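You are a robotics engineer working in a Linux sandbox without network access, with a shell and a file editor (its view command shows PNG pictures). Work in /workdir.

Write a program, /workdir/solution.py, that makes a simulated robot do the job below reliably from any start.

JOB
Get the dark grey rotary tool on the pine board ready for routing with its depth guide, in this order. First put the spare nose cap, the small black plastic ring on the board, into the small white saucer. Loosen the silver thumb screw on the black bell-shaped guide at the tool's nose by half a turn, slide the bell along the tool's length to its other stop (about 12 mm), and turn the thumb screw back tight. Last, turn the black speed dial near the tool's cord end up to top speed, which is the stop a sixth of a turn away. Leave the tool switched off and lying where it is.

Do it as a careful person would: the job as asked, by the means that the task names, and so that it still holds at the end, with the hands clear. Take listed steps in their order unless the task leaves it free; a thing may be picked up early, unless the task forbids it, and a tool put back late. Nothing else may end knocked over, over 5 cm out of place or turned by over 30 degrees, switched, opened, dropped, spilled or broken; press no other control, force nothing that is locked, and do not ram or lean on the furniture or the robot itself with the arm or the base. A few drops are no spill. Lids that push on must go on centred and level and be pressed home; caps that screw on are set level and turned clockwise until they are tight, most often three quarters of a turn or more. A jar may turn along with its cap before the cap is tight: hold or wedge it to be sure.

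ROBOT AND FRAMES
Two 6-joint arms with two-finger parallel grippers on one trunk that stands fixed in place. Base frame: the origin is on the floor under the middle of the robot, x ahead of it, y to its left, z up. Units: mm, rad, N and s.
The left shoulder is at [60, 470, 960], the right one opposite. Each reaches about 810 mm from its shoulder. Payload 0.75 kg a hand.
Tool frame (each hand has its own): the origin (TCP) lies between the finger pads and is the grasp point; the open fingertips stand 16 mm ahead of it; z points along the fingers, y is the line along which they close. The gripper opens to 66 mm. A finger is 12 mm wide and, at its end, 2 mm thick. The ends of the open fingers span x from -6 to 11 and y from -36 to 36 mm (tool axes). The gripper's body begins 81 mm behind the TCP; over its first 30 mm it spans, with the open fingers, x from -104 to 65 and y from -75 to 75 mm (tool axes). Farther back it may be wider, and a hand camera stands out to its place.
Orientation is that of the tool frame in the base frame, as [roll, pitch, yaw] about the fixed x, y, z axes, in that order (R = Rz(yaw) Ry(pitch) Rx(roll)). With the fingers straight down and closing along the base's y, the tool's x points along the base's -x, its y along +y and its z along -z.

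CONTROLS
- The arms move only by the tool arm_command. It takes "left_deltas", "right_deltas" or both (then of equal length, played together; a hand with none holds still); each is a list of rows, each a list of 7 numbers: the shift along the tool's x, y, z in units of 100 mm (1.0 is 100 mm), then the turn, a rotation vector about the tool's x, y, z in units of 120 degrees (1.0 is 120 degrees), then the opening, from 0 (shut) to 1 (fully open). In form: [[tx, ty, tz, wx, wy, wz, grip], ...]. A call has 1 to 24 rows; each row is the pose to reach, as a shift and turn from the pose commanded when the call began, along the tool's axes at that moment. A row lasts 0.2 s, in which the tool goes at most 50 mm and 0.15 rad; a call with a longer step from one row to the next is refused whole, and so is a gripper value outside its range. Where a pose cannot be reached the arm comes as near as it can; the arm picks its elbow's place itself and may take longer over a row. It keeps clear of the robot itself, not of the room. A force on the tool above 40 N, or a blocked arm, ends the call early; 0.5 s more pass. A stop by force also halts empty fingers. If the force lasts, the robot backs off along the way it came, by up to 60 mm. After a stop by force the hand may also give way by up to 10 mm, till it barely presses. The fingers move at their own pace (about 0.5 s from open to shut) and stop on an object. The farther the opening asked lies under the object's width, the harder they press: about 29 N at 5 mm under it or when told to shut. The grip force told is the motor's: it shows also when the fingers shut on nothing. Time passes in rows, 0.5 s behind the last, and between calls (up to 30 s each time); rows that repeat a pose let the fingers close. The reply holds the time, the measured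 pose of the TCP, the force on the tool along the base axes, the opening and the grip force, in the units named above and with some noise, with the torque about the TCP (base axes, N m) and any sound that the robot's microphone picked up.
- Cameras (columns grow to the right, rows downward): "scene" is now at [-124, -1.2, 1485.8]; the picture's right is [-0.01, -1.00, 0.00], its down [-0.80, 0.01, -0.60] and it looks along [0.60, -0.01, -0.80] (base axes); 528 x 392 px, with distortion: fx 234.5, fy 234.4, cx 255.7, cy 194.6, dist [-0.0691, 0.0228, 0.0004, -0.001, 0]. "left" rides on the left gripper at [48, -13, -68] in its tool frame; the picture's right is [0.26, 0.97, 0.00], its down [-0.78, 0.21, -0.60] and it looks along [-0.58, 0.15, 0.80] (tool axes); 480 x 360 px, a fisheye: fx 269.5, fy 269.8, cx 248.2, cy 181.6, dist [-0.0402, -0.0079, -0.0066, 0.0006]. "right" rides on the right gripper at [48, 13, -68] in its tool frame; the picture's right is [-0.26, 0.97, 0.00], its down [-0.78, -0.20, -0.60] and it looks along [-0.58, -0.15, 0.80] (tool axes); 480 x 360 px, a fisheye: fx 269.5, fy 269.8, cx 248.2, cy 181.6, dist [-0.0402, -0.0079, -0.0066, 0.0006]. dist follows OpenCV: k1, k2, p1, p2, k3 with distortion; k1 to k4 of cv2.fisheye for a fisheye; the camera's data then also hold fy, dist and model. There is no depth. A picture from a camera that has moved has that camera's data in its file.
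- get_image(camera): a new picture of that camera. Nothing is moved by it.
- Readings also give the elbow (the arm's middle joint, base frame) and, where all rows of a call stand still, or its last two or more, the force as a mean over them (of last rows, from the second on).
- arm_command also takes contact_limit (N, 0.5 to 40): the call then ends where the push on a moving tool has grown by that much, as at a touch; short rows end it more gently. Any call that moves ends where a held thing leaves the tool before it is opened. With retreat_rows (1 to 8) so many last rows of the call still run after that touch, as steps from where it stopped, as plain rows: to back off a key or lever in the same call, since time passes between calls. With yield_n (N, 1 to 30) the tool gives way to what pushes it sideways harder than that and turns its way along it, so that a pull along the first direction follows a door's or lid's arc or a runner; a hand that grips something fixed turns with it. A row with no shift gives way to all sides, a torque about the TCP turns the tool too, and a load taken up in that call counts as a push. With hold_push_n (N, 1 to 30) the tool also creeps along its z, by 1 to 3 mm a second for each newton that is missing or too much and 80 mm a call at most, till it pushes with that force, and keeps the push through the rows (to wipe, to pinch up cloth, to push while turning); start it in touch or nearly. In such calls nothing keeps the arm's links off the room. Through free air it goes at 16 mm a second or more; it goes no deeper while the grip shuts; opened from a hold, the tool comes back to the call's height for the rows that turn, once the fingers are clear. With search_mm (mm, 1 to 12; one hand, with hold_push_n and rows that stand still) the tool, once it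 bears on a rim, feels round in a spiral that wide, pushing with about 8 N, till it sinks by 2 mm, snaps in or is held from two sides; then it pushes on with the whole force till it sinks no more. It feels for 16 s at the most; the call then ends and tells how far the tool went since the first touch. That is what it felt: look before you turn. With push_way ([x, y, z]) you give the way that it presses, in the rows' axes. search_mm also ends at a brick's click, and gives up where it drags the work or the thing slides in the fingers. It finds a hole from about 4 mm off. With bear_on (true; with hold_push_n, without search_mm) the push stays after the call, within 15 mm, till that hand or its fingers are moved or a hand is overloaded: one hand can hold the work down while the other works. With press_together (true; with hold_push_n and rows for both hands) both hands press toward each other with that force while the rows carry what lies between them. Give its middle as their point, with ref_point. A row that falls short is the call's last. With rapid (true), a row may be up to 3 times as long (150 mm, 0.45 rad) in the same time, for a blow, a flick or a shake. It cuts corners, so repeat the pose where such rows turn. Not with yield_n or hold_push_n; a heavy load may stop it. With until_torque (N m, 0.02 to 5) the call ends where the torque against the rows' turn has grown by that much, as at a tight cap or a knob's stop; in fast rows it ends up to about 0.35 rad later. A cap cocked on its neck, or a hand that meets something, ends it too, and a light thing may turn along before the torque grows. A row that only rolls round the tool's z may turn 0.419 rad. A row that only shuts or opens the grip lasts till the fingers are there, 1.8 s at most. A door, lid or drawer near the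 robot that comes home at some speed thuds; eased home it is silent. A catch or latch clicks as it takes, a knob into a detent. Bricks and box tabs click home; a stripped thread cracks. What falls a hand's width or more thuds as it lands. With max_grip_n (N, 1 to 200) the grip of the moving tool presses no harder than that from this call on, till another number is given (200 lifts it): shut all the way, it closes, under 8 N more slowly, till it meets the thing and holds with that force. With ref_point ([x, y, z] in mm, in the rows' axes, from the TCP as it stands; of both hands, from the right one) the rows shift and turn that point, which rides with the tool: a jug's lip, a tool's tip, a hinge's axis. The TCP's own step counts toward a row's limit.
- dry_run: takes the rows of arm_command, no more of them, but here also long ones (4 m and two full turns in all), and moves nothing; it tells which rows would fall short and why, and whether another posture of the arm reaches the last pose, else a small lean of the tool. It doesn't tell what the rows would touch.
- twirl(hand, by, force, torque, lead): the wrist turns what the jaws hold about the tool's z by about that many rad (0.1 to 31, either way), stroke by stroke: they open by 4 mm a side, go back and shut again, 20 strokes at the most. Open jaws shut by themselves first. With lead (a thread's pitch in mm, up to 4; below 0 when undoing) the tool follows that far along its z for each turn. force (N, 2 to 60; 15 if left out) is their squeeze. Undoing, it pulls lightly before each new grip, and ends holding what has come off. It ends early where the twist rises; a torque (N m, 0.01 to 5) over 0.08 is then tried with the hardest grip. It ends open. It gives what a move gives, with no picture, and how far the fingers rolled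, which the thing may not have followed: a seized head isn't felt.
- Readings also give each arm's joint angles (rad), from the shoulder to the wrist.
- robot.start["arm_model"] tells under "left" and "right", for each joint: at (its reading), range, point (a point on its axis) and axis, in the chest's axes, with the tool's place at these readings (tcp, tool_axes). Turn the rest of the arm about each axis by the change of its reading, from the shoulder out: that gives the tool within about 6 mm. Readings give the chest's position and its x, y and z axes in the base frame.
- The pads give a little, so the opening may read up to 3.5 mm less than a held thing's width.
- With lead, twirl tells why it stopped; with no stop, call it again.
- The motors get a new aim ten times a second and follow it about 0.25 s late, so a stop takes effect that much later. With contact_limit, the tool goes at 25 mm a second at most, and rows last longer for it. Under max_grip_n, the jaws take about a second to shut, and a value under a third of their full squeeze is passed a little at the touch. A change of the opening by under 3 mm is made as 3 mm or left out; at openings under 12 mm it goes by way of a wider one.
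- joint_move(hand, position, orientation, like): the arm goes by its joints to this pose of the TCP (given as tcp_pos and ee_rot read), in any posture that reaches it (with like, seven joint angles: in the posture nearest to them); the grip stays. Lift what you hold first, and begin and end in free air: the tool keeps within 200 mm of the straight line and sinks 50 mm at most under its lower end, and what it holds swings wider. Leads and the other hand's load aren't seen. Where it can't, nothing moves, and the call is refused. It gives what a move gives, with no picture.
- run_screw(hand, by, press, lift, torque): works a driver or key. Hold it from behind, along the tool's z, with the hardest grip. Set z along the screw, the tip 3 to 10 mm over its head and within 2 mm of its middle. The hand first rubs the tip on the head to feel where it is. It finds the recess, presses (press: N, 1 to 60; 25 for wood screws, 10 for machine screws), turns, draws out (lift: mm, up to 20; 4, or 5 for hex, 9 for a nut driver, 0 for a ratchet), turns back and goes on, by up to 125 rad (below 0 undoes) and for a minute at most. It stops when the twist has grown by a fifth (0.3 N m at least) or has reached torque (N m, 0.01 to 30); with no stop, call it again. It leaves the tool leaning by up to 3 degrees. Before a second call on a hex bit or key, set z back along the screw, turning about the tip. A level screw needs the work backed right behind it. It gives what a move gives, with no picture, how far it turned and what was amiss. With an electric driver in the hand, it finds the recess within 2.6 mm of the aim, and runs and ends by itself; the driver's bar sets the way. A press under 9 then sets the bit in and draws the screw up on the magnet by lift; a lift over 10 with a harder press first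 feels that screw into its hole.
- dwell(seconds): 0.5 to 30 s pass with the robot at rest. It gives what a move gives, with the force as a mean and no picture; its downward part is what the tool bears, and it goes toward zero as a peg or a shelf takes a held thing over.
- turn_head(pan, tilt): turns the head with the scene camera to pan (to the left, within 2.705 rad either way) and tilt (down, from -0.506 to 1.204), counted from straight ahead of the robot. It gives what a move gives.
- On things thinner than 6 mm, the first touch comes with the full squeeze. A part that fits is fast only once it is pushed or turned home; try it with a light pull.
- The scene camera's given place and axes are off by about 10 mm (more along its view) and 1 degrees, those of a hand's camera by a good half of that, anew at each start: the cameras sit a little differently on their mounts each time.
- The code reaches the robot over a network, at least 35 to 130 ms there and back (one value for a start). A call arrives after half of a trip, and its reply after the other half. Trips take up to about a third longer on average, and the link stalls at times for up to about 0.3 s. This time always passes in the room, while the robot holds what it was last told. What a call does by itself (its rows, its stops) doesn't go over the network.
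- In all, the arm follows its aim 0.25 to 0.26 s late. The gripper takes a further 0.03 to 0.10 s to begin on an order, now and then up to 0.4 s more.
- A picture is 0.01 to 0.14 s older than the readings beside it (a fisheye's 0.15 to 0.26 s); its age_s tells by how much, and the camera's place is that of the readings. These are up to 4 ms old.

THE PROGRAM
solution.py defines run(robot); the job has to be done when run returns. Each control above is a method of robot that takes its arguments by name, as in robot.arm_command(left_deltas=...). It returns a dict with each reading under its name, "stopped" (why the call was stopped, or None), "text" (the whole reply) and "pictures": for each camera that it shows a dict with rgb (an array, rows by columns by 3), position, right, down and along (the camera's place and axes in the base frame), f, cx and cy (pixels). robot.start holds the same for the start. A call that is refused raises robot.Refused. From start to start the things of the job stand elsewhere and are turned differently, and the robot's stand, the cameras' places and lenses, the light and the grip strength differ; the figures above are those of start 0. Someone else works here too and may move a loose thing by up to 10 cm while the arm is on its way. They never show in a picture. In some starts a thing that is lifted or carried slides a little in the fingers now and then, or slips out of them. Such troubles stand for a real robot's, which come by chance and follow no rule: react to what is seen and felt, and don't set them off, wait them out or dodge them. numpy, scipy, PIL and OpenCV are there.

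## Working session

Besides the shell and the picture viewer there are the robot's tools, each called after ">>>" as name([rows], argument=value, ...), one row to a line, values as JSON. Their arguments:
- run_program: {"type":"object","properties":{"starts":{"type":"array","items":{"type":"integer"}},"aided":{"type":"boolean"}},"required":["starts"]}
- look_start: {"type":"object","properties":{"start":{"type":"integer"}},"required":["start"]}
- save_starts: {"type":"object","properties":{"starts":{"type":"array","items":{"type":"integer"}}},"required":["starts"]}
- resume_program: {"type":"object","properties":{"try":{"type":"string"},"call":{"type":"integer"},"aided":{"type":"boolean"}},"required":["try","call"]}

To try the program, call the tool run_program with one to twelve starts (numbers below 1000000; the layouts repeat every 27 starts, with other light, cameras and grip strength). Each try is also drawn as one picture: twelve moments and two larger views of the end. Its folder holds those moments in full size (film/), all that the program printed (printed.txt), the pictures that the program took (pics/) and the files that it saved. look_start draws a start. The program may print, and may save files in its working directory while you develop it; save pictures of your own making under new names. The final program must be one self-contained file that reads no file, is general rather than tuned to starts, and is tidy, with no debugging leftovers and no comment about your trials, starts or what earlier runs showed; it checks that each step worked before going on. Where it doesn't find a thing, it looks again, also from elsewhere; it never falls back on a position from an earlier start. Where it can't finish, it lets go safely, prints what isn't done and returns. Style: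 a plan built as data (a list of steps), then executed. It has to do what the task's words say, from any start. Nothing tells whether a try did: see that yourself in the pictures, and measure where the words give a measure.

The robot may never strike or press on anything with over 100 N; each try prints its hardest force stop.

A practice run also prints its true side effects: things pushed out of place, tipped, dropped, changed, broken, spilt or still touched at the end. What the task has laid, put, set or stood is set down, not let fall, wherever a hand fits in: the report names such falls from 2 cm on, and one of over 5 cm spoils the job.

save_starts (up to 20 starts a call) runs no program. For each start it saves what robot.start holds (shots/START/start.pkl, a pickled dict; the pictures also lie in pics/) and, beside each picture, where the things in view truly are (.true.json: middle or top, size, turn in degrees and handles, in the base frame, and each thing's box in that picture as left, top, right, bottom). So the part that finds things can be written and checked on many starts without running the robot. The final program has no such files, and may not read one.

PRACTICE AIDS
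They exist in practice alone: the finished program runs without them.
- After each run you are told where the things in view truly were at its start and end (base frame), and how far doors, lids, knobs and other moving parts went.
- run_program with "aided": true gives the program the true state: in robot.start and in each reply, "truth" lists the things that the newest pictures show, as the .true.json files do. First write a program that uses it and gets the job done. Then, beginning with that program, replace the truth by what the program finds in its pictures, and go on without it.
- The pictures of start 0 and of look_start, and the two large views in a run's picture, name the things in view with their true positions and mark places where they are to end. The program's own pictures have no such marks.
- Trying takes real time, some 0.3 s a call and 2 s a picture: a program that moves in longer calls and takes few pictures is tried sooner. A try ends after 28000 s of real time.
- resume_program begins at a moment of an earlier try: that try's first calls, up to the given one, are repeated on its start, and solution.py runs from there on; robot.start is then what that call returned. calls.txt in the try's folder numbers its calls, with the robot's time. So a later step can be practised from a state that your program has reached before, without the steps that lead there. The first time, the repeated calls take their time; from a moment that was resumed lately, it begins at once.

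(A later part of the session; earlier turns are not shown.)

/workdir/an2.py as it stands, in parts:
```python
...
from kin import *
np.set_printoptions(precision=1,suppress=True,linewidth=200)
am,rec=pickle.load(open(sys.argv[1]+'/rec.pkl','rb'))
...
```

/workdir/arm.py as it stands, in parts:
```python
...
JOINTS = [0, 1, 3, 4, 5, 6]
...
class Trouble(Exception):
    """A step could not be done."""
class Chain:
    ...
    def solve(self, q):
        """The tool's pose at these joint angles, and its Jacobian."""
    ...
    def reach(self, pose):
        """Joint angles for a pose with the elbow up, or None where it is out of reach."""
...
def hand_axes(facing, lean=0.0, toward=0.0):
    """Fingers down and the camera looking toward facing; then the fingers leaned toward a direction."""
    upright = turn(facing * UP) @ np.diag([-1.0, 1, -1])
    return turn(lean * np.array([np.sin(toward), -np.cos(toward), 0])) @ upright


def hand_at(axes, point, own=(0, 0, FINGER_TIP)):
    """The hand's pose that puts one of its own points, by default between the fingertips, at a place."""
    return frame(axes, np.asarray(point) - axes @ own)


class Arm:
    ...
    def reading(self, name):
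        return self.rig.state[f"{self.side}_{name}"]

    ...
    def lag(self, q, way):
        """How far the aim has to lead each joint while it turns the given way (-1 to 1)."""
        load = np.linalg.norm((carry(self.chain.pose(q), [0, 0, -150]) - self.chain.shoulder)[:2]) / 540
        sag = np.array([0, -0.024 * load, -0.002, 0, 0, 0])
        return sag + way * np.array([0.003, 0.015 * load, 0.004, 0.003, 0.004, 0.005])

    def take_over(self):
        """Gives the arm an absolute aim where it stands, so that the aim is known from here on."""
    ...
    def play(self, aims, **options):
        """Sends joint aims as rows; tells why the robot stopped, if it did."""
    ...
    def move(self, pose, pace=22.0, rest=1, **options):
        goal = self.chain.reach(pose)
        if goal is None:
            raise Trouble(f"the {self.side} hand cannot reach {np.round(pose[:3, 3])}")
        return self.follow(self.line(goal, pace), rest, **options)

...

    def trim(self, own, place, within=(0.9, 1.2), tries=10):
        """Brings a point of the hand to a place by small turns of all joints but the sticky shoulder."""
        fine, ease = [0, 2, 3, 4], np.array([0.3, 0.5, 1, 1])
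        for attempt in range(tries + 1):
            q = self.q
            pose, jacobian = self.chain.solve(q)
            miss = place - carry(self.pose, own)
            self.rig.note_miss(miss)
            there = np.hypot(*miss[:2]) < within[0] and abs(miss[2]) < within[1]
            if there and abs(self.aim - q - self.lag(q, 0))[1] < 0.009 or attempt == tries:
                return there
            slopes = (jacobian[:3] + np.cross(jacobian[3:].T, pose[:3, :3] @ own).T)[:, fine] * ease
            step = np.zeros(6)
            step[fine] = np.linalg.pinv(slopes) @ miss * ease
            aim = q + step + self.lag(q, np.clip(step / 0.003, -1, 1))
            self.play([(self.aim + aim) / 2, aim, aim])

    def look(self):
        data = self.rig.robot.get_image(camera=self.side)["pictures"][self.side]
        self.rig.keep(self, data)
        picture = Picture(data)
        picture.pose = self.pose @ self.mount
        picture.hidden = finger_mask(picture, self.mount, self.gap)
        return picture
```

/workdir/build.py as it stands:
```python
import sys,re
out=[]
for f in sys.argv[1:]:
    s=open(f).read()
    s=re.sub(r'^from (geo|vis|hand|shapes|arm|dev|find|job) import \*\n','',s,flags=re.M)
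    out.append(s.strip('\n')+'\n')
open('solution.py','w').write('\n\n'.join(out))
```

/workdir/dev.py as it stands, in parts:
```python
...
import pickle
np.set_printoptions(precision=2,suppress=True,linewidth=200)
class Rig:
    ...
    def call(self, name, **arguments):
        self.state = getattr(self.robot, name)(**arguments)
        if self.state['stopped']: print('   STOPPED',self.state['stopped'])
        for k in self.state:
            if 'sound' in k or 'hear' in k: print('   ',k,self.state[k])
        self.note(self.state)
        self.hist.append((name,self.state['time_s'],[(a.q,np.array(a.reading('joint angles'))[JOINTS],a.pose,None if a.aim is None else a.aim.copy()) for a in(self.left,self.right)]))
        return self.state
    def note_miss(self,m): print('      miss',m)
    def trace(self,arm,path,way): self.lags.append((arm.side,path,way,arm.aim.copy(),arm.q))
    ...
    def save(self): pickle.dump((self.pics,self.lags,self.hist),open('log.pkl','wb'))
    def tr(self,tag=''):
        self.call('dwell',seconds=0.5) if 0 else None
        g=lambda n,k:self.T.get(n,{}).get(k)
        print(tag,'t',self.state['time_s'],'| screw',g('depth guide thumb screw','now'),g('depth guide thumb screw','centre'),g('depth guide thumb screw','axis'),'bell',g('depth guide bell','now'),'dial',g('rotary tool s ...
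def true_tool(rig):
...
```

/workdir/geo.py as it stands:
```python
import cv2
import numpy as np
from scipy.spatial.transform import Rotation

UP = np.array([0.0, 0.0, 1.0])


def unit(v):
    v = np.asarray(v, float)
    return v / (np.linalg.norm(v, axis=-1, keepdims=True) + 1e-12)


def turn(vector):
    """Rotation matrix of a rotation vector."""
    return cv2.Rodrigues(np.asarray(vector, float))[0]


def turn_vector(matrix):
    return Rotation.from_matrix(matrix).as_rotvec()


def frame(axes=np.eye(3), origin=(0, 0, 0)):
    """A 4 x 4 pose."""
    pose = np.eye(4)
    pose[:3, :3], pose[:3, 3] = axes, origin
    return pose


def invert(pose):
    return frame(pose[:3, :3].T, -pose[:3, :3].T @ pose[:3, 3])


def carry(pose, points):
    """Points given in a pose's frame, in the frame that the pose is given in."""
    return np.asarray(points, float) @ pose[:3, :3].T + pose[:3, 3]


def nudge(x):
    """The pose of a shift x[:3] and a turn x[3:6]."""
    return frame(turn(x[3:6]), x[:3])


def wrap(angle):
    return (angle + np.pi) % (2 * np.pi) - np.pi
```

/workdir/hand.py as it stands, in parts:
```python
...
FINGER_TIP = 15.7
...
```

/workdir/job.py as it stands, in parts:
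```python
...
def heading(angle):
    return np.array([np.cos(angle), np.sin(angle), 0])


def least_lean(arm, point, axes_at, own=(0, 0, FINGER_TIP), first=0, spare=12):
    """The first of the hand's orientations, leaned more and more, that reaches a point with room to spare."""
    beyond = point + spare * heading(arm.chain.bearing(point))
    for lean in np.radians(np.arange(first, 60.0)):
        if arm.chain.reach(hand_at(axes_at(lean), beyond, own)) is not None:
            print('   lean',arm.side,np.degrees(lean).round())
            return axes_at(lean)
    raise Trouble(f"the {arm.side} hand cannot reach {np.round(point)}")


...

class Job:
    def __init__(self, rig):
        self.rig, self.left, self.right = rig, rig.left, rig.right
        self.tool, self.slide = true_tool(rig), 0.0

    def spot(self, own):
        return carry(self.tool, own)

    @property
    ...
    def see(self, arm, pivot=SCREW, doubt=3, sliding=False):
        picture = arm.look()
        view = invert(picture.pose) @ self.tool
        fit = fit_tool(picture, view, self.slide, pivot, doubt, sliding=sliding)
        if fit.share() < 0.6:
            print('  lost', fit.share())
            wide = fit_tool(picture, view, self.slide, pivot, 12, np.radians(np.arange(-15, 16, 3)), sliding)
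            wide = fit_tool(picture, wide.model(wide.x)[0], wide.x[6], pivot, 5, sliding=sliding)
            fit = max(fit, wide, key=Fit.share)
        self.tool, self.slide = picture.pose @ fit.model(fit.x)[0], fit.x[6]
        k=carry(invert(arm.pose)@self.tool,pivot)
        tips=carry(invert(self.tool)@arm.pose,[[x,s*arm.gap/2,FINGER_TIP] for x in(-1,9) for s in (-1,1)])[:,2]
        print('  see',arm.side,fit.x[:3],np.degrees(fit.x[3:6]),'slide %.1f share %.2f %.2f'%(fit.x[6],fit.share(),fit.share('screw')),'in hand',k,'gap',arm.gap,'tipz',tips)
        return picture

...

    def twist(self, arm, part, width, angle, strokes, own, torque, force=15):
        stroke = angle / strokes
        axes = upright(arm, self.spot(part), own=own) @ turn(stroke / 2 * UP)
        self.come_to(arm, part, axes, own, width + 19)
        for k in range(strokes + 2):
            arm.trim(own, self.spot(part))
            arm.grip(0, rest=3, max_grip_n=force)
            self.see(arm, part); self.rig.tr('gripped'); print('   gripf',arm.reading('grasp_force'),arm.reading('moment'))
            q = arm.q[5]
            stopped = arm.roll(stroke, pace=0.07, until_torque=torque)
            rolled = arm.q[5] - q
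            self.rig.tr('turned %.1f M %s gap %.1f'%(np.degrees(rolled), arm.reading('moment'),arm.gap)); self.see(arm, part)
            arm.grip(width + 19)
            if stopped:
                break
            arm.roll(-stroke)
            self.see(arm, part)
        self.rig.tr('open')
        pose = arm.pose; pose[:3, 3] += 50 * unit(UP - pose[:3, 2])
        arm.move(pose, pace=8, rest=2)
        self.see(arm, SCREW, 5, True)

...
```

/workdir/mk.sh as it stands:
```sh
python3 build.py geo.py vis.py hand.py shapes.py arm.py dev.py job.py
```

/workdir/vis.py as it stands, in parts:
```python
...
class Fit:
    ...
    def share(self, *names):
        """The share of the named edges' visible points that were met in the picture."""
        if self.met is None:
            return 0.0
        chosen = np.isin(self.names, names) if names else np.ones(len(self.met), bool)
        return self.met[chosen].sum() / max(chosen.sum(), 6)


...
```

>>> run_program(starts=[0], aided=true)

```text
start 0: the program crashed; ended at 162 s after 106 calls; force stops 0; side effects: tool is still touched; picture: runs/013_start0/film.png
truly, at the start (base frame, mm): nose cap middle [565.0, -76.0, 786.0], turned 90.0 degrees; oil saucer middle [411.0, 71.0, 794.0], turned -180.0 degrees; depth guide bell middle [510.0, 10.0, 812.0], slid to -0.0 (shut 0.0, open 12.0); rotary tool speed dial middle [510.0, 173.0, 835.0], turned to 120.0 degrees (shut 0.0, open 180.0); collet wrench middle [460.0, -87.0, 780.0], turned 99.0 degrees; spiral cutting bit middle [509.0, -58.0, 780.0], turned 163.0 degrees; depth guide middle [510.0, 29.0, 808.0], turned -180.0 degrees; disc grinding stone middle [528.0, -84.0, 785.0], turned -74.0 degrees; rotary tool power switch middle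 [510.0, 139.0, 834.0], slid to 0.0 (shut 0.0, open 13.0); rotary tool middle [510.0, 136.0, 805.0], turned -180.0 degrees; pine board middle [487.0, 83.0, 769.0], turned 104.0 degrees
truly, at the end (base frame, mm): nose cap middle [565.0, -77.0, 786.0], turned 90.0 degrees; oil saucer middle [411.0, 71.0, 794.0], turned -180.0 degrees; depth guide thumb screw middle [514.0, 22.0, 838.0], turned to 175.4 degrees (shut 0.0, open 180.0); depth guide bell middle [515.0, 5.0, 812.0], slid to 2.9 (shut 0.0, open 12.0); rotary tool speed dial middle [501.0, 170.0, 835.0], turned to 120.0 degrees (shut 0.0, open 180.0); rotary tool middle [504.0, 133.0, 805.0], turned -175.0 degrees; rotary tool power switch middle [504.0, 136.0, 834.0], slid to -0.0 (shut 0.0, open 13.0); pine board middle [487.0, 82.0, 769.0], turned 104.0 degrees; depth guide middle [513.0, 27.0, 808.0], turned -175.0 degrees; collet wrench middle [460.0, -87.0, 780.0], turned 99.0 degrees; polishing compound block middle [740.0, 300.0, 771.0], turned 96.0 degrees; wrought iron stand middle [416.0, 77.0, 379.0], turned 104.0 degrees; rotary tool cord middle [807.0, -60.0, 770.0]; sanding block middle [740.0, 440.0, 775.0], turned 170.0 degrees; scaled steel bar middle [880.0, 300.0, 766.0], turned 78.0 degrees; felt polishing bob middle [750.0, -396.0, 785.0], turned 90.0 degrees
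truly, parts that move: depth guide bell slides from 0 (shut) to 12 (open) mm: -0 at the start, -0 to 2.9 on the way, 2.9 at the end; rotary tool speed dial turns from 0 (shut) to 180 (open) degrees: 120 at the start, 120 to 120 on the way, 120 at the end; rotary tool power switch slides from 0 (shut) to 13 (open) mm: 0 at the start, 0 to 0 on the way, -0 at the end; depth guide thumb screw turns from 0 (shut) to 180 (open) degrees: 0 at the start, 0 to 180 on the way, 175.4 at the end; shaft lock button slides from 0 (shut) to 3 (open) mm: -0 at the start, -0 to -0 on the way, -0 at the end
 25.0, 838.0] [0.0, 0.02, 1.0] bell 0.7 dial 120.0 tool [510.0, 135.0, 806.0] -180.0
   gripf 14.0 [-0.06, -0.14, -0.1]
turned 62.4 M [0.27, 0.35, 0.0] gap 11.8 t 133.1 | screw 175.5 [516.0, 22.0, 838.0] [0.03, 0.03, 1.0] bell 2.7 dial 120.0 tool [505.0, 133.0, 806.0] -175.0
  lost 0.4016393442622951
  see left [ 0.03 -0.01 -0.02] [ 0.02 -0.08 -0.05] slide 0.0 share 0.67 0.53 in hand [-4.19  1.04 10.  ] gap 11.8 tipz [24.2  23.44 22.02 21.26]
  lost 0.584
  see left [-1.53 -0.55  2.5 ] [0.81 0.92 0.1 ] slide 0.0 share 0.58 0.66 in hand [-3.13  4.07 12.78] gap 34.0 tipz [23.84 28.6  22.15 26.91]
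open t 138.4 | screw 175.4 [514.0, 21.0, 838.0] [0.0, 0.02, 1.0] bell 2.9 dial 120.0 tool [505.0, 133.0, 806.0] -175.0
  see left [-1.61 -0.01  0.35] [-0.09  0.24 -0.28] slide 2.9 share 0.83 0.86 in hand [-3.83  3.22 53.85] gap 34.0 tipz [64.26 68.69 62.68 67.12]
   lean left 12.0
  see left [ 1.53 -1.07 -1.79] [0.05 0.43 0.47] slide 2.9 share 0.86 0.00 in hand [-11.15  -1.39  90.51] gap 65.9 tipz [75.72 75.17 77.37 76.82]
  see left [-0.78  1.31 -0.49] [-0.13 -0.21  0.12] slide 2.9 share 0.85 0.00 in hand [-8.47 -2.71 52.13] gap 65.9 tipz [37.68 36.56 39.35 38.23]
      miss [-1.29 -0.93 -1.67]
      miss [ 0.11 -1.02 -0.08]
  see left [-1.54  2.06 -0.31] [ 0.71 -1.42 -0.01] slide 2.9 share 0.67 0.00 in hand [ 2.17 -1.15  2.82] gap 65.9 tipz [-12.99 -13.43 -11.53 -11.96]
      miss [1.07 1.14 0.98]
      miss [ 0.78 -1.38  1.41]
      miss [ 0.58 -1.38  1.11]
      miss [ 0.48 -1.28  1.01]
      miss [ 0.67 -0.99  0.61]
before hold t 160.4 | screw 175.4 [514.0, 21.0, 838.0] [0.0, 0.02, 1.0] bell 2.9 dial 120.0 tool [505.0, 133.0, 806.0] -175.0
held gap 50.3 t 162.0 | screw 175.4 [514.0, 22.0, 838.0] [-0.01, 0.03, 1.0] bell 2.9 dial 120.0 tool [504.0, 133.0, 805.0] -175.0
Traceback (most recent call last):
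  File "solution.py", line 798, in run
    job.pull_bell()
    ~~~~~~~~~~~~~^^
  File "solution.py", line 767, in pull_bell
    axes = least_lean(puller, S, lambda lean: turn(side * lean / 4 * -heading(nose + np.pi)) @ hand_axes(nose, lean, nose + np.pi), own, first=15)
  File "solution.py", line 660, in least_lean
    raise Trouble(f"the {arm.side} hand cannot reach {np.round(point)}")
<run_path>.Trouble: the right hand cannot reach [515.  25. 845.]
```

```bash
cd /workdir && head -75 runs/013_start0/printed.txt | cut -c1-190 | grep -v "^      miss"
```

```text
   lean left 0.0
   lean right 16.0
   lean right 19.0
   lean right 25.0
mount [0.15 1.43 1.22 0.   0.   0.01] 0.8629032258064516
   lean right 0.0
   lean left 6.0
   lean left 9.0
   lean left 15.0
mount [-1.09  0.98  4.3  -0.01  0.01  0.01] 0.9516129032258065
  see left [-0.74 -0.37 -1.38] [-1.18 -1.03 -0.51] slide 0.0 share 0.91 0.84 in hand [11.52 -1.2  95.34] gap 65.9 tipz [108.65 111.94 106.27 109.55]
   lean left 13.0
  see left [ 1.16 -0.67 -0.21] [-0.05 -0.17  0.09] slide 0.0 share 0.90 0.88 in hand [ 7.65 -0.69 65.96] gap 34.0 tipz [78.01 83.04 76.61 81.64]
  see left [ 1.16  0.22 -0.61] [0.11 0.11 0.08] slide 0.0 share 0.85 0.84 in hand [ 5.23 -1.13 38.17] gap 34.0 tipz [50.59 55.56 49.09 54.05]
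  see left [ 0.54  0.02 -0.3 ] [ 0.03 -0.06 -0.04] slide 0.0 share 0.79 0.84 in hand [ 3.45  0.54 24.19] gap 34.0 tipz [36.44 41.34 34.95 39.85]
  see left [ 0.36  0.07 -0.02] [0.55 0.19 0.15] slide 0.0 share 0.72 0.68 in hand [ 2.56  0.15 14.08] gap 34.0 tipz [26.58 31.3  25.05 29.78]
  see left [-0.33  0.13  0.07] [ 0.92 -0.37  0.35] slide 0.0 share 0.70 0.48 in hand [ 0.46  0.75 11.44] gap 13.7 tipz [25.09 26.76 23.71 25.37]
gripped t 51.8 | screw -0.0 [509.0, 27.0, 838.0] [-0.05, 0.03, 1.0] bell -0.0 dial 120.0 tool [510.0, 136.0, 806.0] -179.0
   gripf 13.7 [-0.26, -0.26, 0.01]
turned 61.5 M [0.5, 0.2, -0.08] gap 13.7 t 58.7 | screw 57.7 [510.0, 26.0, 839.0] [0.02, 0.03, 1.0] bell 0.0 dial 120.0 tool [510.0, 135.0, 806.0] 179.0
  see left [-1.12 -0.04 -0.62] [-1.74 -0.21 -0.55] slide -0.0 share 0.74 0.71 in hand [ 0.74  0.17 12.35] gap 13.7 tipz [27.44 26.74 25.39 24.69]
  see left [-0.83 -0.7  -0.51] [ 0.57  0.68 -0.54] slide 0.0 share 0.72 0.68 in hand [ 1.64 -2.49 15.14] gap 33.7 tipz [27.78 32.66 26.24 31.12]
  see left [0.58 0.33 0.82] [-0.05 -0.1   0.18] slide 0.0 share 0.73 0.59 in hand [ 3.11 -0.03 13.53] gap 14.1 tipz [27.53 29.57 25.92 27.95]
gripped t 67.1 | screw 57.8 [509.0, 26.0, 838.0] [0.0, 0.02, 1.0] bell 0.0 dial 120.0 tool [510.0, 135.0, 806.0] 180.0
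   gripf 15.2 [0.31, 0.28, -0.04]
turned 61.6 M [0.37, 0.32, -0.06] gap 13.7 t 72.5 | screw 123.5 [507.0, 25.0, 838.0] [0.01, 0.02, 1.0] bell 0.4 dial 120.0 tool [509.0, 134.0, 806.0] 179.0
  see left [-0.91 -2.23 -1.09] [-0.15  0.04 -0.39] slide -0.0 share 0.79 0.90 in hand [ 2.56  0.14 14.55] gap 13.7 tipz [30.09 29.13 28.07 27.11]
  see left [-0.24  0.05 -0.61] [ 0.16  0.43 -0.17] slide -0.0 share 0.69 0.64 in hand [ 2.95 -1.83 15.9 ] gap 33.7 tipz [28.8  33.41 27.13 31.74]
  lost 0.5048543689320388
  see left [-0.07  0.03 -0.1 ] [0.14 0.03 0.02] slide 0.0 share 0.72 0.50 in hand [ 3.37  0.31 14.68] gap 14.1 tipz [29.02 30.09 27.68 28.75]
gripped t 84.0 | screw 122.5 [506.0, 26.0, 840.0] [-0.07, 0.03, 1.0] bell 0.5 dial 120.0 tool [508.0, 135.0, 806.0] -180.0
   gripf 12.3 [-0.3, -0.23, 0.04]
turned 61.7 M [0.34, 0.3, -0.07] gap 14.1 t 91.9 | screw 180.0 [507.0, 25.0, 838.0] [0.04, 0.02, 1.0] bell 0.7 dial 120.0 tool [509.0, 134.0, 806.0] 178.0
  lost 0.5555555555555556
  see left [-0.03  0.04  0.28] [-0.47 -0.05 -0.12] slide 0.0 share 0.77 0.73 in hand [ 3.07  0.27 15.81] gap 14.1 tipz [31.53 30.64 29.18 28.29]
  see left [-0.74 -2.22 -0.64] [ 0.57 -0.26 -0.83] slide 0.0 share 0.65 0.43 in hand [ 3.24 -2.77 16.22] gap 34.0 tipz [28.82 34.48 27.22 32.87]
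  see left [ 1.58  2.2  -0.67] [ 0.18 -0.3   0.63] slide 0.0 share 0.63 0.46 in hand [ 2.9   1.08 14.05] gap 14.1 tipz [27.67 29.97 26.12 28.42]
gripped t 111.9 | screw 179.6 [506.0, 25.0, 839.0] [0.0, 0.03, 1.0] bell 0.6 dial 120.0 tool [509.0, 135.0, 806.0] 179.0
   gripf 13.9 [-0.1, 0.1, 0.0]
turned 61.9 M [-0.24, -0.27, -0.08] gap 14.1 t 118.8 | screw 180.0 [508.0, 25.0, 838.0] [-0.04, 0.03, 1.0] bell 0.6 dial 120.0 tool [509.0, 135.0, 806.0] -180.0
  see left [-0.29  0.25  1.2 ] [-0.08  0.29  0.3 ] slide 0.0 share 0.68 1.00 in hand [ 2.27  0.54 14.74] gap 14.1 tipz [30.3  29.38 28.03 27.11]
  see left [1.99 0.92 1.31] [1.64 0.6  1.67] slide 0.0 share 0.63 0.61 in hand [ 0.65  3.73 13.49] gap 34.0 tipz [25.4  29.85 23.74 28.19]
```

```bash
cd /workdir && sed -n 18,100p runs/013_start0/printed.txt | cut -c1-150 | grep -v "^  see\|gripf" | cut -c1-60; sed -n 76,84p runs/013_start0/printed.txt | cut -c1-200
```

```text
      miss [ 1.5  -1.33  2.78]
      miss [ 0.04 -0.27 -1.43]
      miss [ 0.36 -0.13 -1.34]
      miss [ 0.44 -0.02  1.96]
      miss [ 0.44 -0.12  2.06]
      miss [ 0.36 -0.22  1.96]
      miss [ 0.86 -0.33  1.36]
      miss [ 0.24 -0.22 -1.24]
      miss [ 0.86 -0.73  3.96]
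      miss [ 1.3  -1.17  4.06]
      miss [ 1.3  -1.17  3.96]
      miss [ 1.2  -1.17  3.76]
      miss [ 1.19 -1.25  3.66]
gripped t 51.8 | screw -0.0 [509.0, 27.0, 838.0] [-0.05, 0.0
turned 61.5 M [0.5, 0.2, -0.08] gap 13.7 t 58.7 | screw 57.7
      miss [-1.78 -1.86 -2.51]
      miss [-0.14 -0.09 -0.2 ]
gripped t 67.1 | screw 57.8 [509.0, 26.0, 838.0] [0.0, 0.02,
turned 61.6 M [0.37, 0.32, -0.06] gap 13.7 t 72.5 | screw 12
      miss [-1.34 -0.59 -3.41]
      miss [ 0.65 -0.91  2.9 ]
      miss [ 0.75 -0.91  2.7 ]
      miss [ 0.75 -1.01  2.6 ]
      miss [ 0.14 -0.88 -0.4 ]
  lost 0.5048543689320388
gripped t 84.0 | screw 122.5 [506.0, 26.0, 840.0] [-0.07, 0.
turned 61.7 M [0.34, 0.3, -0.07] gap 14.1 t 91.9 | screw 180
  lost 0.5555555555555556
      miss [-2.29 -0.62 -3.88]
      miss [ 0.77 -1.87  4.84]
      miss [ 0.97 -1.87  4.94]
      miss [ 1.27 -1.67  4.94]
      miss [ 1.81 -2.11  3.84]
      miss [ 1.27 -1.37  2.44]
      miss [ 0.94 -1.18  0.93]
      miss [ 0.63 -0.94 -0.37]
      miss [ 1.78 -1.99  5.94]
      miss [ 1.04 -1.18  0.83]
      miss [-0.42  0.22 -2.97]
gripped t 111.9 | screw 179.6 [506.0, 25.0, 839.0] [0.0, 0.0
turned 61.9 M [-0.24, -0.27, -0.08] gap 14.1 t 118.8 | screw
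      miss [ 4.14 -0.87 -0.  ]
      miss [ 1.09 -0.49  0.18]
      miss [ 0.66 -0.27 -0.22]
gripped t 128.1 | screw 180.0 [510.0, 25.0, 838.0] [0.0, 0.0
turned 62.4 M [0.27, 0.35, 0.0] gap 11.8 t 133.1 | screw 175
  lost 0.4016393442622951
  lost 0.584
open t 138.4 | screw 175.4 [514.0, 21.0, 838.0] [0.0, 0.02, 
   lean left 12.0
      miss [-1.29 -0.93 -1.67]
      miss [ 0.11 -1.02 -0.08]
      miss [1.07 1.14 0.98]
      miss [ 0.78 -1.38  1.41]
      miss [ 0.58 -1.38  1.11]
      miss [ 0.48 -1.28  1.01]
      miss [ 0.67 -0.99  0.61]
before hold t 160.4 | screw 175.4 [514.0, 21.0, 838.0] [0.0,
      miss [ 4.14 -0.87 -0.  ]
      miss [ 1.09 -0.49  0.18]
      miss [ 0.66 -0.27 -0.22]
  see left [ 0.18 -0.02 -0.49] [ 0.12 -0.03  0.09] slide 0.0 share 0.65 0.52 in hand [1.34 0.84 9.06] gap 16.3 tipz [22.65 25.   20.9  23.24]
gripped t 128.1 | screw 180.0 [510.0, 25.0, 838.0] [0.0, 0.02, 1.0] bell 0.7 dial 120.0 tool [510.0, 135.0, 806.0] -180.0
   gripf 14.0 [-0.06, -0.14, -0.1]
turned 62.4 M [0.27, 0.35, 0.0] gap 11.8 t 133.1 | screw 175.5 [516.0, 22.0, 838.0] [0.03, 0.03, 1.0] bell 2.7 dial 120.0 tool [505.0, 133.0, 806.0] -175.0
  lost 0.4016393442622951
  see left [ 0.03 -0.01 -0.02] [ 0.02 -0.08 -0.05] slide 0.0 share 0.67 0.53 in hand [-4.19  1.04 10.  ] gap 11.8 tipz [24.2  23.44 22.02 21.26]
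```

```bash
cd /workdir && cat > e6.py <<'E'
from dev import *
def run(robot):
    rig=Rig(robot)
    L,R=rig.left,rig.right
    L.take_over(); R.take_over()
    R.move(hand_at(hand_axes(0),[300,-450,1020]))
    raw=lambda: np.array(L.reading('joint angles'))[JOINTS]
    b=-0.77
    for r in (585,560,530,490):
        P=L.chain.shoulder+r*np.array([np.cos(b),np.sin(b),0]); P[2]=875
        L.move(hand_at(hand_axes(b),P))
        q=L.q; a0=q+L.lag(q,0); r0=raw(); print(r,r0)
        L.play([a0]); e=np.eye(6)/1000
        def jm(a=a0):
            pose=L.chain.pose(a); L.aim=a.copy()
            rig.call("joint_move", hand='left', position=pose[:3, 3].tolist(),orientation=Rotation.from_matrix(pose[:3, :3]).as_euler("xyz").tolist(),like=list(L.reading("joint angles")))
        tests=[('roll+-',lambda k:L.play([a0+e[5]*100*(k%2)]*2)),('elbow ramp 1',lambda k:L.play([a0+e[2]*(k if k<15 else 30-k)]*2))]
        for name,f in tests:
            jm(); o=[];t0=rig.state['time_s']
            for k in range(30): f(k); o.append(np.r_[(raw()-r0)*1000,L.pose[2,3]-P[2]-16])
            o=np.array(o); print(name,'sd z %.2f'%o[:,6].std())
            for j in (2,4): print('  ',j,' '.join('%3.0f'%x for x in o[:,j]))
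    rig.save()
E
python3 build.py geo.py vis.py hand.py shapes.py arm.py dev.py e6.py
```

```text
(no output)
```

>>> run_program(starts=[1], aided=true)

```text
start 1: the program ran to its end; ended at 266 s after 259 calls; force stops 0; side effects: none; picture: runs/014_start1/film.png
truly, at the start (base frame, mm): nose cap middle [515.0, -26.0, 786.0], turned 90.0 degrees; oil saucer middle [348.0, 194.0, 794.0], turned 69.0 degrees; depth guide thumb screw middle [460.0, 77.0, 838.0], turned to 0.0 degrees (shut 0.0, open 180.0); depth guide bell middle [460.0, 60.0, 812.0], slid to -0.0 (shut 0.0, open 12.0); rotary tool speed dial middle [460.0, 223.0, 835.0], turned to 120.0 degrees (shut 0.0, open 180.0); collet wrench middle [410.0, -37.0, 780.0], turned 99.0 degrees; rotary tool power switch middle [460.0, 189.0, 834.0], slid to 0.0 (shut 0.0, open 13.0); spiral cutting bit middle [459.0, -8.0, 780.0], turned 163.0 degrees; disc grinding stone middle [478.0, -34.0, 785.0], turned -74.0 degrees; rotary tool middle [460.0, 186.0, 805.0], turned -180.0 degrees; depth guide middle [460.0, 79.0, 808.0], turned -180.0 degrees; shaft lock button middle [460.0, 106.0, 825.0], slid to -0.0 (shut 0.0, open 3.0); pine board middle [437.0, 133.0, 769.0], turned 104.0 degrees; polishing compound block middle [690.0, 350.0, 771.0], turned 96.0 degrees; sanding block middle [690.0, 490.0, 775.0], turned 170.0 degrees
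truly, at the end (base frame, mm): nose cap middle [515.0, -26.0, 786.0], turned 90.0 degrees; oil saucer middle [348.0, 194.0, 794.0], turned 69.0 degrees; depth guide thumb screw middle [460.0, 77.0, 838.0], turned to 0.0 degrees (shut 0.0, open 180.0); depth guide bell middle [460.0, 60.0, 812.0], slid to -0.0 (shut 0.0, open 12.0); rotary tool speed dial middle [460.0, 223.0, 835.0], turned to 120.0 degrees (shut 0.0, open 180.0); shaft lock button middle [460.0, 106.0, 825.0], slid to -0.0 (shut 0.0, open 3.0); rotary tool power switch middle [460.0, 189.0, 834.0], slid to 0.0 (shut 0.0, open 13.0); depth guide middle [460.0, 79.0, 808.0], turned -180.0 degrees; collet nut middle [460.0, 74.0, 809.0], turned to 0.0 degrees (shut 0.0, open 180.0); rotary tool middle [460.0, 186.0, 805.0], turned -180.0 degrees; router bit middle [460.0, 61.0, 809.0], turned -180.0 degrees; pine board middle [437.0, 133.0, 769.0], turned 104.0 degrees; spiral cutting bit middle [459.0, -8.0, 780.0], turned 163.0 degrees; collet wrench middle [410.0, -37.0, 780.0], turned 99.0 degrees; disc grinding stone middle [478.0, -34.0, 785.0], turned -74.0 degrees; polishing compound block middle [690.0, 350.0, 771.0], turned 96.0 degrees
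truly, parts that move: depth guide thumb screw turns from 0 (shut) to 180 (open) degrees: 0 at the start, 0 to 0 on the way, 0 at the end; depth guide bell slides from 0 (shut) to 12 (open) mm: -0 at the start, -0 to -0 on the way, -0 at the end; rotary tool speed dial turns from 0 (shut) to 180 (open) degrees: 120 at the start, 120 to 120 on the way, 120 at the end; rotary tool power switch slides from 0 (shut) to 13 (open) mm: 0 at the start, 0 to 0 on the way, 0 at the end; shaft lock button slides from 0 (shut) to 3 (open) mm: -0 at the start, -0 to -0 on the way, -0 at the end; collet nut turns from 0 (shut) to 180 (open) degrees: 0 at the start, 0 to 0 on the way, 0 at the end
585 [ 0.77  0.99  0.53 -0.    1.62 -0.  ]
roll+- sd z 2.13
   2   5 -11 -11 -11   3  -5  -7 -11  -2  -5  -5  -7  -7  -7  -9  -9  -9 -11  -4  -4  -5  -5  -7  -9  -9  -9  -4  16  16  16
   4   0  13  13  13   0   9   9  11   4   9   7   9   9   9  11  11  11  11   7   7   7   9  11  11  11  11   7  -8  -7  -7
elbow ramp 1 sd z 2.42
   2  16  17  30  21  21  21  26  26   0   0   0   2   2   7  19  19  24  26  17  17  14  12  12  12  14  14  14   9   9   7
   4  -7  -7 -15  -7  -7  -7 -12 -12  11  11  11  11   9   6   0   0  -3  -3   2   0   4   4   6   0   0   0   0   2   2   2
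560 [ 0.77  0.84  0.83  0.    1.48 -0.  ]
roll+- sd z 0.55
   2   2   2   2   2   0   0   0   0   0   0   0   0   0   0   0   0   0   0   0   2   2   2   2   0   0   0  11  -2  -2  -2
   4  -2  -2   0   0   0   1   1   1   3   3   3   3   3   3   1   1   1   1   1   0   0   0   0   0   0   1  -6   7   7   5
elbow ramp 1 sd z 2.32
   2  -2  -3  -3  -3  -2   9   9  11  11  11  11  12  14  14  14  21  21  19  17  17   4   2   2   2   0   0  -5  -5  -5  -5
   4   7   7   7   7   7   0  -2  -2  -2  -2  -2  -2  -2  -2  -2  -6  -6  -6   0   0   8   8   8   8   8   8  12  12  12  12
530 [ 0.77  0.7   1.1   0.    1.36 -0.  ]
roll+- sd z 0.15
   2   0   2   2   2   2   2   2   2   2   2   3   3   3   3   3   3   5   5   3   3   3   3   3   3   3   3   3   3   5   5
   4   2   2   2   2   2   2   2   2   2   2   0   0   0   0   0   0   0   0   0   0  -2  -2  -2  -2  -2  -2  -2  -2  -2  -2
elbow ramp 1 sd z 1.67
   2   3   3   3   3   7   9  14  12  12  10  10  10  12  16  17  23  23  24  23  19  17  17  17  10   9   9   9   7   7   7
   4  -2   0   0   0  -2  -3  -7   4   4   4   4   4   4   0  -2  -5  -5  -5  -5  -2  -2  -2   0   4   5   5   5   5   2   2
490 [ 0.77  0.55  1.35 -0.    1.25 -0.  ]
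roll+- sd z 0.34
   2   3   3   3   3   3   3   3   3   3   3   1   1   1   3   3   3   3   3   3   3   1   1   1   1   1   1   1   3   3   3
   4  -4   1   1   1   1   1   1  -4   1   1   1   1   1   1   1   0   0   0   0   5   5   5   5   5   3   3   3  -2   1   1
elbow ramp 1 sd z 1.23
   2   3   3   3   5   8   8   8   8  10  15  15  15  15  15  15  15  17  17  17  17  15  14  14  14  12  10   8   8   5   5
   4   0   0   0   0  -6  -4  -4  -4  -4  -6  -4  -4  -4  -4  -4  -4  -4  -4  -4  -4   1   1   1   1   1   3   3   3   3   3
```

```bash
cd /workdir && head -8 runs/014_start1/printed.txt | cut -c1-200
```

```text
585 [ 0.77  0.99  0.53 -0.    1.62 -0.  ]
roll+- sd z 2.13
   2   5 -11 -11 -11   3  -5  -7 -11  -2  -5  -5  -7  -7  -7  -9  -9  -9 -11  -4  -4  -5  -5  -7  -9  -9  -9  -4  16  16  16
   4   0  13  13  13   0   9   9  11   4   9   7   9   9   9  11  11  11  11   7   7   7   9  11  11  11  11   7  -8  -7  -7
elbow ramp 1 sd z 2.42
   2  16  17  30  21  21  21  26  26   0   0   0   2   2   7  19  19  24  26  17  17  14  12  12  12  14  14  14   9   9   7
   4  -7  -7 -15  -7  -7  -7 -12 -12  11  11  11  11   9   6   0   0  -3  -3   2   0   4   4   6   0   0   0   0   2   2   2
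560 [ 0.77  0.84  0.83  0.    1.48 -0.  ]
```

```bash
cd /workdir && python3 - <<'E'
s=open('arm.py').read()
a=s.index('    def trim('); b=s.index('    def look(')
s=s[:a]+'''    def trim(self, own, place, within=(0.9, 1.2), tries=10):
        """Brings a point of the hand to a place by small turns of all joints but the sticky shoulder."""
        fine, ease = [0, 2, 3, 4], np.array([0.3, 0.5, 1, 1])
        before, step, urge = np.zeros(3), np.zeros(6), np.zeros(6)
        for attempt in range(tries + 1):
            q, miss = self.q, place - carry(self.pose, own)
            self.rig.note_miss(miss)
            there = np.hypot(*miss[:2]) < within[0] and abs(miss[2]) < within[1]
            if there and abs(self.aim - q - self.lag(q, 0))[1] < 0.007 or attempt == tries:
                return there
            urge = urge + 0.5 * step if np.linalg.norm(miss - before) < 0.6 else np.zeros(6)
            pose, jacobian = self.chain.solve(q)
            slopes = (jacobian[:3] + np.cross(jacobian[3:].T, pose[:3, :3] @ own).T)[:, fine] * ease
            step[fine], before = np.linalg.pinv(slopes) @ miss * ease, miss
            aim = q + step + urge + self.lag(q, np.clip(step / 0.003, -1, 1))
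            self.play([(self.aim + aim) / 2, aim, aim])

'''+s[b:]
open('arm.py','w').write(s)
s=open('job.py').read()
a=s.index('def least_lean'); b=s.index('class Job')
s=s[:a]+'''def least_lean(arm, point, axes_at, own=(0, 0, FINGER_TIP), first=0, elbow=0.8):
    """The first of the hand's orientations, leaned more and more, that reaches a point with the elbow bent."""
    for lean in np.radians(np.arange(first, 60.0)):
        q = arm.chain.reach(hand_at(axes_at(lean), point, own))
        if q is not None and q[2] > elbow:
            print('   lean',arm.side,np.degrees(lean).round())
            return axes_at(lean)
    raise Trouble(f"the {arm.side} hand cannot reach {np.round(point)}")


def upright(arm, point, facing=None, own=(0, 0, FINGER_TIP)):
    bearing = arm.chain.bearing(point)
    return least_lean(arm, point, lambda lean: hand_axes(bearing if facing is None else facing, lean, bearing), own)


'''+s[b:]
s=s.replace("turn(side * lean / 4 * -heading(nose + np.pi))","turn(side * lean * 0.4 * heading(nose + np.pi))").replace("own, first=15)","own, first=15, elbow=0.7)")
s=s.replace("torque, force=15","torque, force=200").replace("0.06)","0.03)").replace("range(strokes + 2)","range(strokes + 1)")
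open('job.py','w').write(s)
s=open('dev.py').read()
s=s.replace("def note_miss(self,m): print('      miss',m)","def note_miss(self,m): print(' m',m.round(1),end='')")
s=s.replace("""        print(tag,'t',self.state['time_s'],'| screw',g('depth guide thumb screw','now'),g('depth guide thumb screw','centre'),g('depth guide thumb screw','axis'),'bell',g('depth guide bell','now'),'dial',g('rotary tool speed dial','now'),'tool',g('rotary tool','centre'),g('rotary tool','yaw'))""",
"""        ii=lambda v: v and ' '.join('%d'%x for x in v)
        print('>',tag,'t',self.state['time_s'],'| screw',g('depth guide thumb screw','now'),ii(g('depth guide thumb screw','centre')),'roll',(g('depth guide thumb screw','axis') or [0])[0],'bell',g('depth guide bell','now'),'dial',g('rotary tool speed dial','now'),'tool',ii(g('rotary tool','centre')),g('rotary tool','yaw'))""")
s=s.replace("precision=2","precision=1")
open('dev.py','w').write(s)
s=open('job.py').read()
s=s.replace("""print('  see',arm.side,fit.x[:3],np.degrees(fit.x[3:6]),'slide %.1f share %.2f %.2f'%(fit.x[6],fit.share(),fit.share('screw')),'in hand',k,'gap',arm.gap,'tipz',tips)""",
"""print('\\n  see',arm.side[0],'d %.1f %.1f slide %.1f share %.2f %.2f'%(np.linalg.norm(fit.x[:3]),np.degrees(np.linalg.norm(fit.x[3:6])),fit.x[6],fit.share(),fit.share('screw')),'in hand',k,'gap',arm.gap,'tipz',tips)""")
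open('job.py','w').write(s)
E
sh mk.sh
```

```text
(no output)
```

>>> run_program(starts=[2], aided=true)

```text
start 2: the program ran to its end; ended at 161 s after 119 calls; force stops 0; side effects: none; picture: runs/015_start2/film.png
truly, at the start (base frame, mm): nose cap middle [565.0, -126.0, 786.0], turned 90.0 degrees; oil saucer middle [405.0, 92.0, 794.0], turned 151.0 degrees; depth guide bell middle [510.0, -40.0, 812.0], slid to -0.0 (shut 0.0, open 12.0); rotary tool speed dial middle [510.0, 123.0, 835.0], turned to 120.0 degrees (shut 0.0, open 180.0); rotary tool power switch middle [510.0, 89.0, 834.0], slid to 0.0 (shut 0.0, open 13.0); collet wrench middle [460.0, -137.0, 780.0], turned 99.0 degrees; rotary tool middle [510.0, 86.0, 805.0], turned -180.0 degrees; spiral cutting bit middle [509.0, -108.0, 780.0], turned 163.0 degrees; depth guide middle [510.0, -21.0, 808.0], turned -180.0 degrees; disc grinding stone middle [528.0, -134.0, 785.0], turned -74.0 degrees; pine board middle [487.0, 33.0, 769.0], turned 104.0 degrees
truly, at the end (base frame, mm): nose cap middle [565.0, -126.0, 786.0], turned 90.0 degrees; oil saucer middle [405.0, 92.0, 794.0], turned 151.0 degrees; depth guide thumb screw middle [506.0, -27.0, 838.0], turned to 0.0 degrees (shut 0.0, open 180.0); depth guide bell middle [505.0, -44.0, 812.0], slid to 0.0 (shut 0.0, open 12.0); rotary tool speed dial middle [511.0, 118.0, 836.0], turned to 123.4 degrees (shut 0.0, open 180.0); collet wrench middle [460.0, -137.0, 780.0], turned 99.0 degrees; rotary tool power switch middle [510.0, 84.0, 835.0], slid to 0.0 (shut 0.0, open 13.0); disc grinding stone middle [528.0, -134.0, 785.0], turned -74.0 degrees; rotary tool middle [509.0, 82.0, 806.0],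 turned 179.0 degrees; router bit middle [505.0, -43.0, 809.0], turned 179.0 degrees; depth guide middle [506.0, -25.0, 809.0], turned 179.0 degrees; pine board middle [487.0, 33.0, 769.0], turned 104.0 degrees; shaft lock button middle [507.0, 2.0, 826.0], slid to -0.0 (shut 0.0, open 3.0); sanding block middle [740.0, 390.0, 775.0], turned 170.0 degrees; polishing compound block middle [740.0, 250.0, 771.0], turned 96.0 degrees; felt polishing bob middle [750.0, -446.0, 785.0], turned 90.0 degrees
truly, parts that move: depth guide bell slides from 0 (shut) to 12 (open) mm: -0 at the start, -0 to -0 on the way, 0 at the end; rotary tool speed dial turns from 0 (shut) to 180 (open) degrees: 120 at the start, 120 to 123.4 on the way, 123.4 at the end; rotary tool power switch slides from 0 (shut) to 13 (open) mm: 0 at the start, 0 to 0 on the way, 0 at the end; depth guide thumb screw turns from 0 (shut) to 180 (open) degrees: 0 at the start, 0 to 46.5 on the way, 0 at the end; shaft lock button slides from 0 (shut) to 3 (open) mm: -0 at the start, -0 to -0 on the way, -0 at the end
-1.1 share 0.73 0.61 in hand [ 1.2 -0.5 22.8] gap 34.0 tipz [41.3 32.9 38.5 30.1]
 m [ 0.2 -1.1  0. ] m [-0.3 -0.5  0.7]
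  see l d 0.4 0.3 slide -1.1 share 0.76 0.73 in hand [ 0.7 -0.7 12. ] gap 34.0 tipz [31.2 22.6 28.4 19.8]
 m [-0.6 -0.4  0.7]
  see l d 0.4 0.6 slide -1.1 share 0.73 0.93 in hand [ 0.8 -0.7 11.9] gap 15.9 tipz [28.8 24.8 26.  21.9]
> gripped t 123.6 | screw 46.5 505 -27 838 roll -0.03 bell 0.0 dial 120.0 tool 508 81 806 179.0
   gripf 28.0 [0.14, -0.07, 0.03]
   STOPPED stopped in row 10 (left hand): the torque grew by the amount asked; the commanded pose is now the measured one
> turned -35.7 M [0.3, 0.27, -0.04] gap 13.5 t 129.2 | screw -0.0 506 -28 838 roll 0.0 bell 0.0 dial 120.0 tool 509 81 806 179.0

  see l d 1.8 1.1 slide -1.1 share 0.61 0.30 in hand [ 0.  -0.1 10.5] gap 13.5 tipz [25.9 25.4 21.9 21.4]
> open t 130.6 | screw 0.0 506 -28 838 roll 0.0 bell 0.0 dial 120.0 tool 509 81 806 179.0

  see l d 2.6 1.5 slide -1.0 share 0.81 0.84 in hand [ 1.2  1.4 52.5] gap 33.5 tipz [65.  64.5 61.2 60.7]
   lean left 3.0

  see l d 8.6 3.5 slide -1.0 share 0.81 0.69 in hand [ 2.3 -2.7 74.5] gap 40.5 tipz [88.7 90.  88.6 89.9]

  see l d 2.3 0.3 slide -1.0 share 0.73 0.89 in hand [ 4.1 -0.8 36. ] gap 40.5 tipz [50.2 51.6 50.  51.4]

  see l d 0.6 0.3 slide -1.0 share 0.73 0.80 in hand [ 2.6 -0.1 23.4] gap 40.5 tipz [37.6 38.9 37.4 38.6]
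 m [ 0.  -0.  -2.7] m [ 0.5 -0.4  1.4]
  see l d 1.0 0.3 slide -1.0 share 0.71 0.82 in hand [ 2.2 -0.2 10.7] gap 40.5 tipz [25.  26.1 24.8 25.9]
 m [-0.2 -0.3  2. ] m [ 1.6 -1.6  1.9] m [ 0.5 -0.7 -0.2] m [-0.6  0.1 -0.3]
  see l d 0.2 0.6 slide -1.0 share 0.73 0.00 in hand [ 2.6 -0.1 12.9] gap 20.8 tipz [27.6 27.9 27.4 27.7]
> gripped t 149.2 | screw 0.0 506 -27 838 roll 0.0 bell 0.0 dial 120.0 tool 509 81 806 179.0
   gripf 28.4 [-0.16, -0.22, -0.02]
   STOPPED stopped in row 3 (left hand): the torque grew by the amount asked; the commanded pose is now the measured one
> turned 2.0 M [-0.19, -0.37, -0.06] gap 20.5 t 151.3 | screw 0.0 505 -27 838 roll -0.02 bell 0.0 dial 123.4 tool 508 82 806 179.0

  see l d 2.1 0.9 slide -1.0 share 0.62 0.00 in hand [ 1.1  0.1 14.5] gap 20.5 tipz [29.3 29.3 29.2 29.2]
> open t 152.7 | screw 0.0 506 -27 838 roll 0.0 bell 0.0 dial 123.4 tool 509 82 806 179.0

  see l d 2.6 1.7 slide 0.6 share 0.83 0.83 in hand [-137.1  -56.5   55.9] gap 39.7 tipz [70.4 71.1 70.3 71. ]
   lean left 0.0
> end t 160.6 | screw 0.0 506 -27 838 roll 0.0 bell 0.0 dial 123.4 tool 509 82 806 179.0
```

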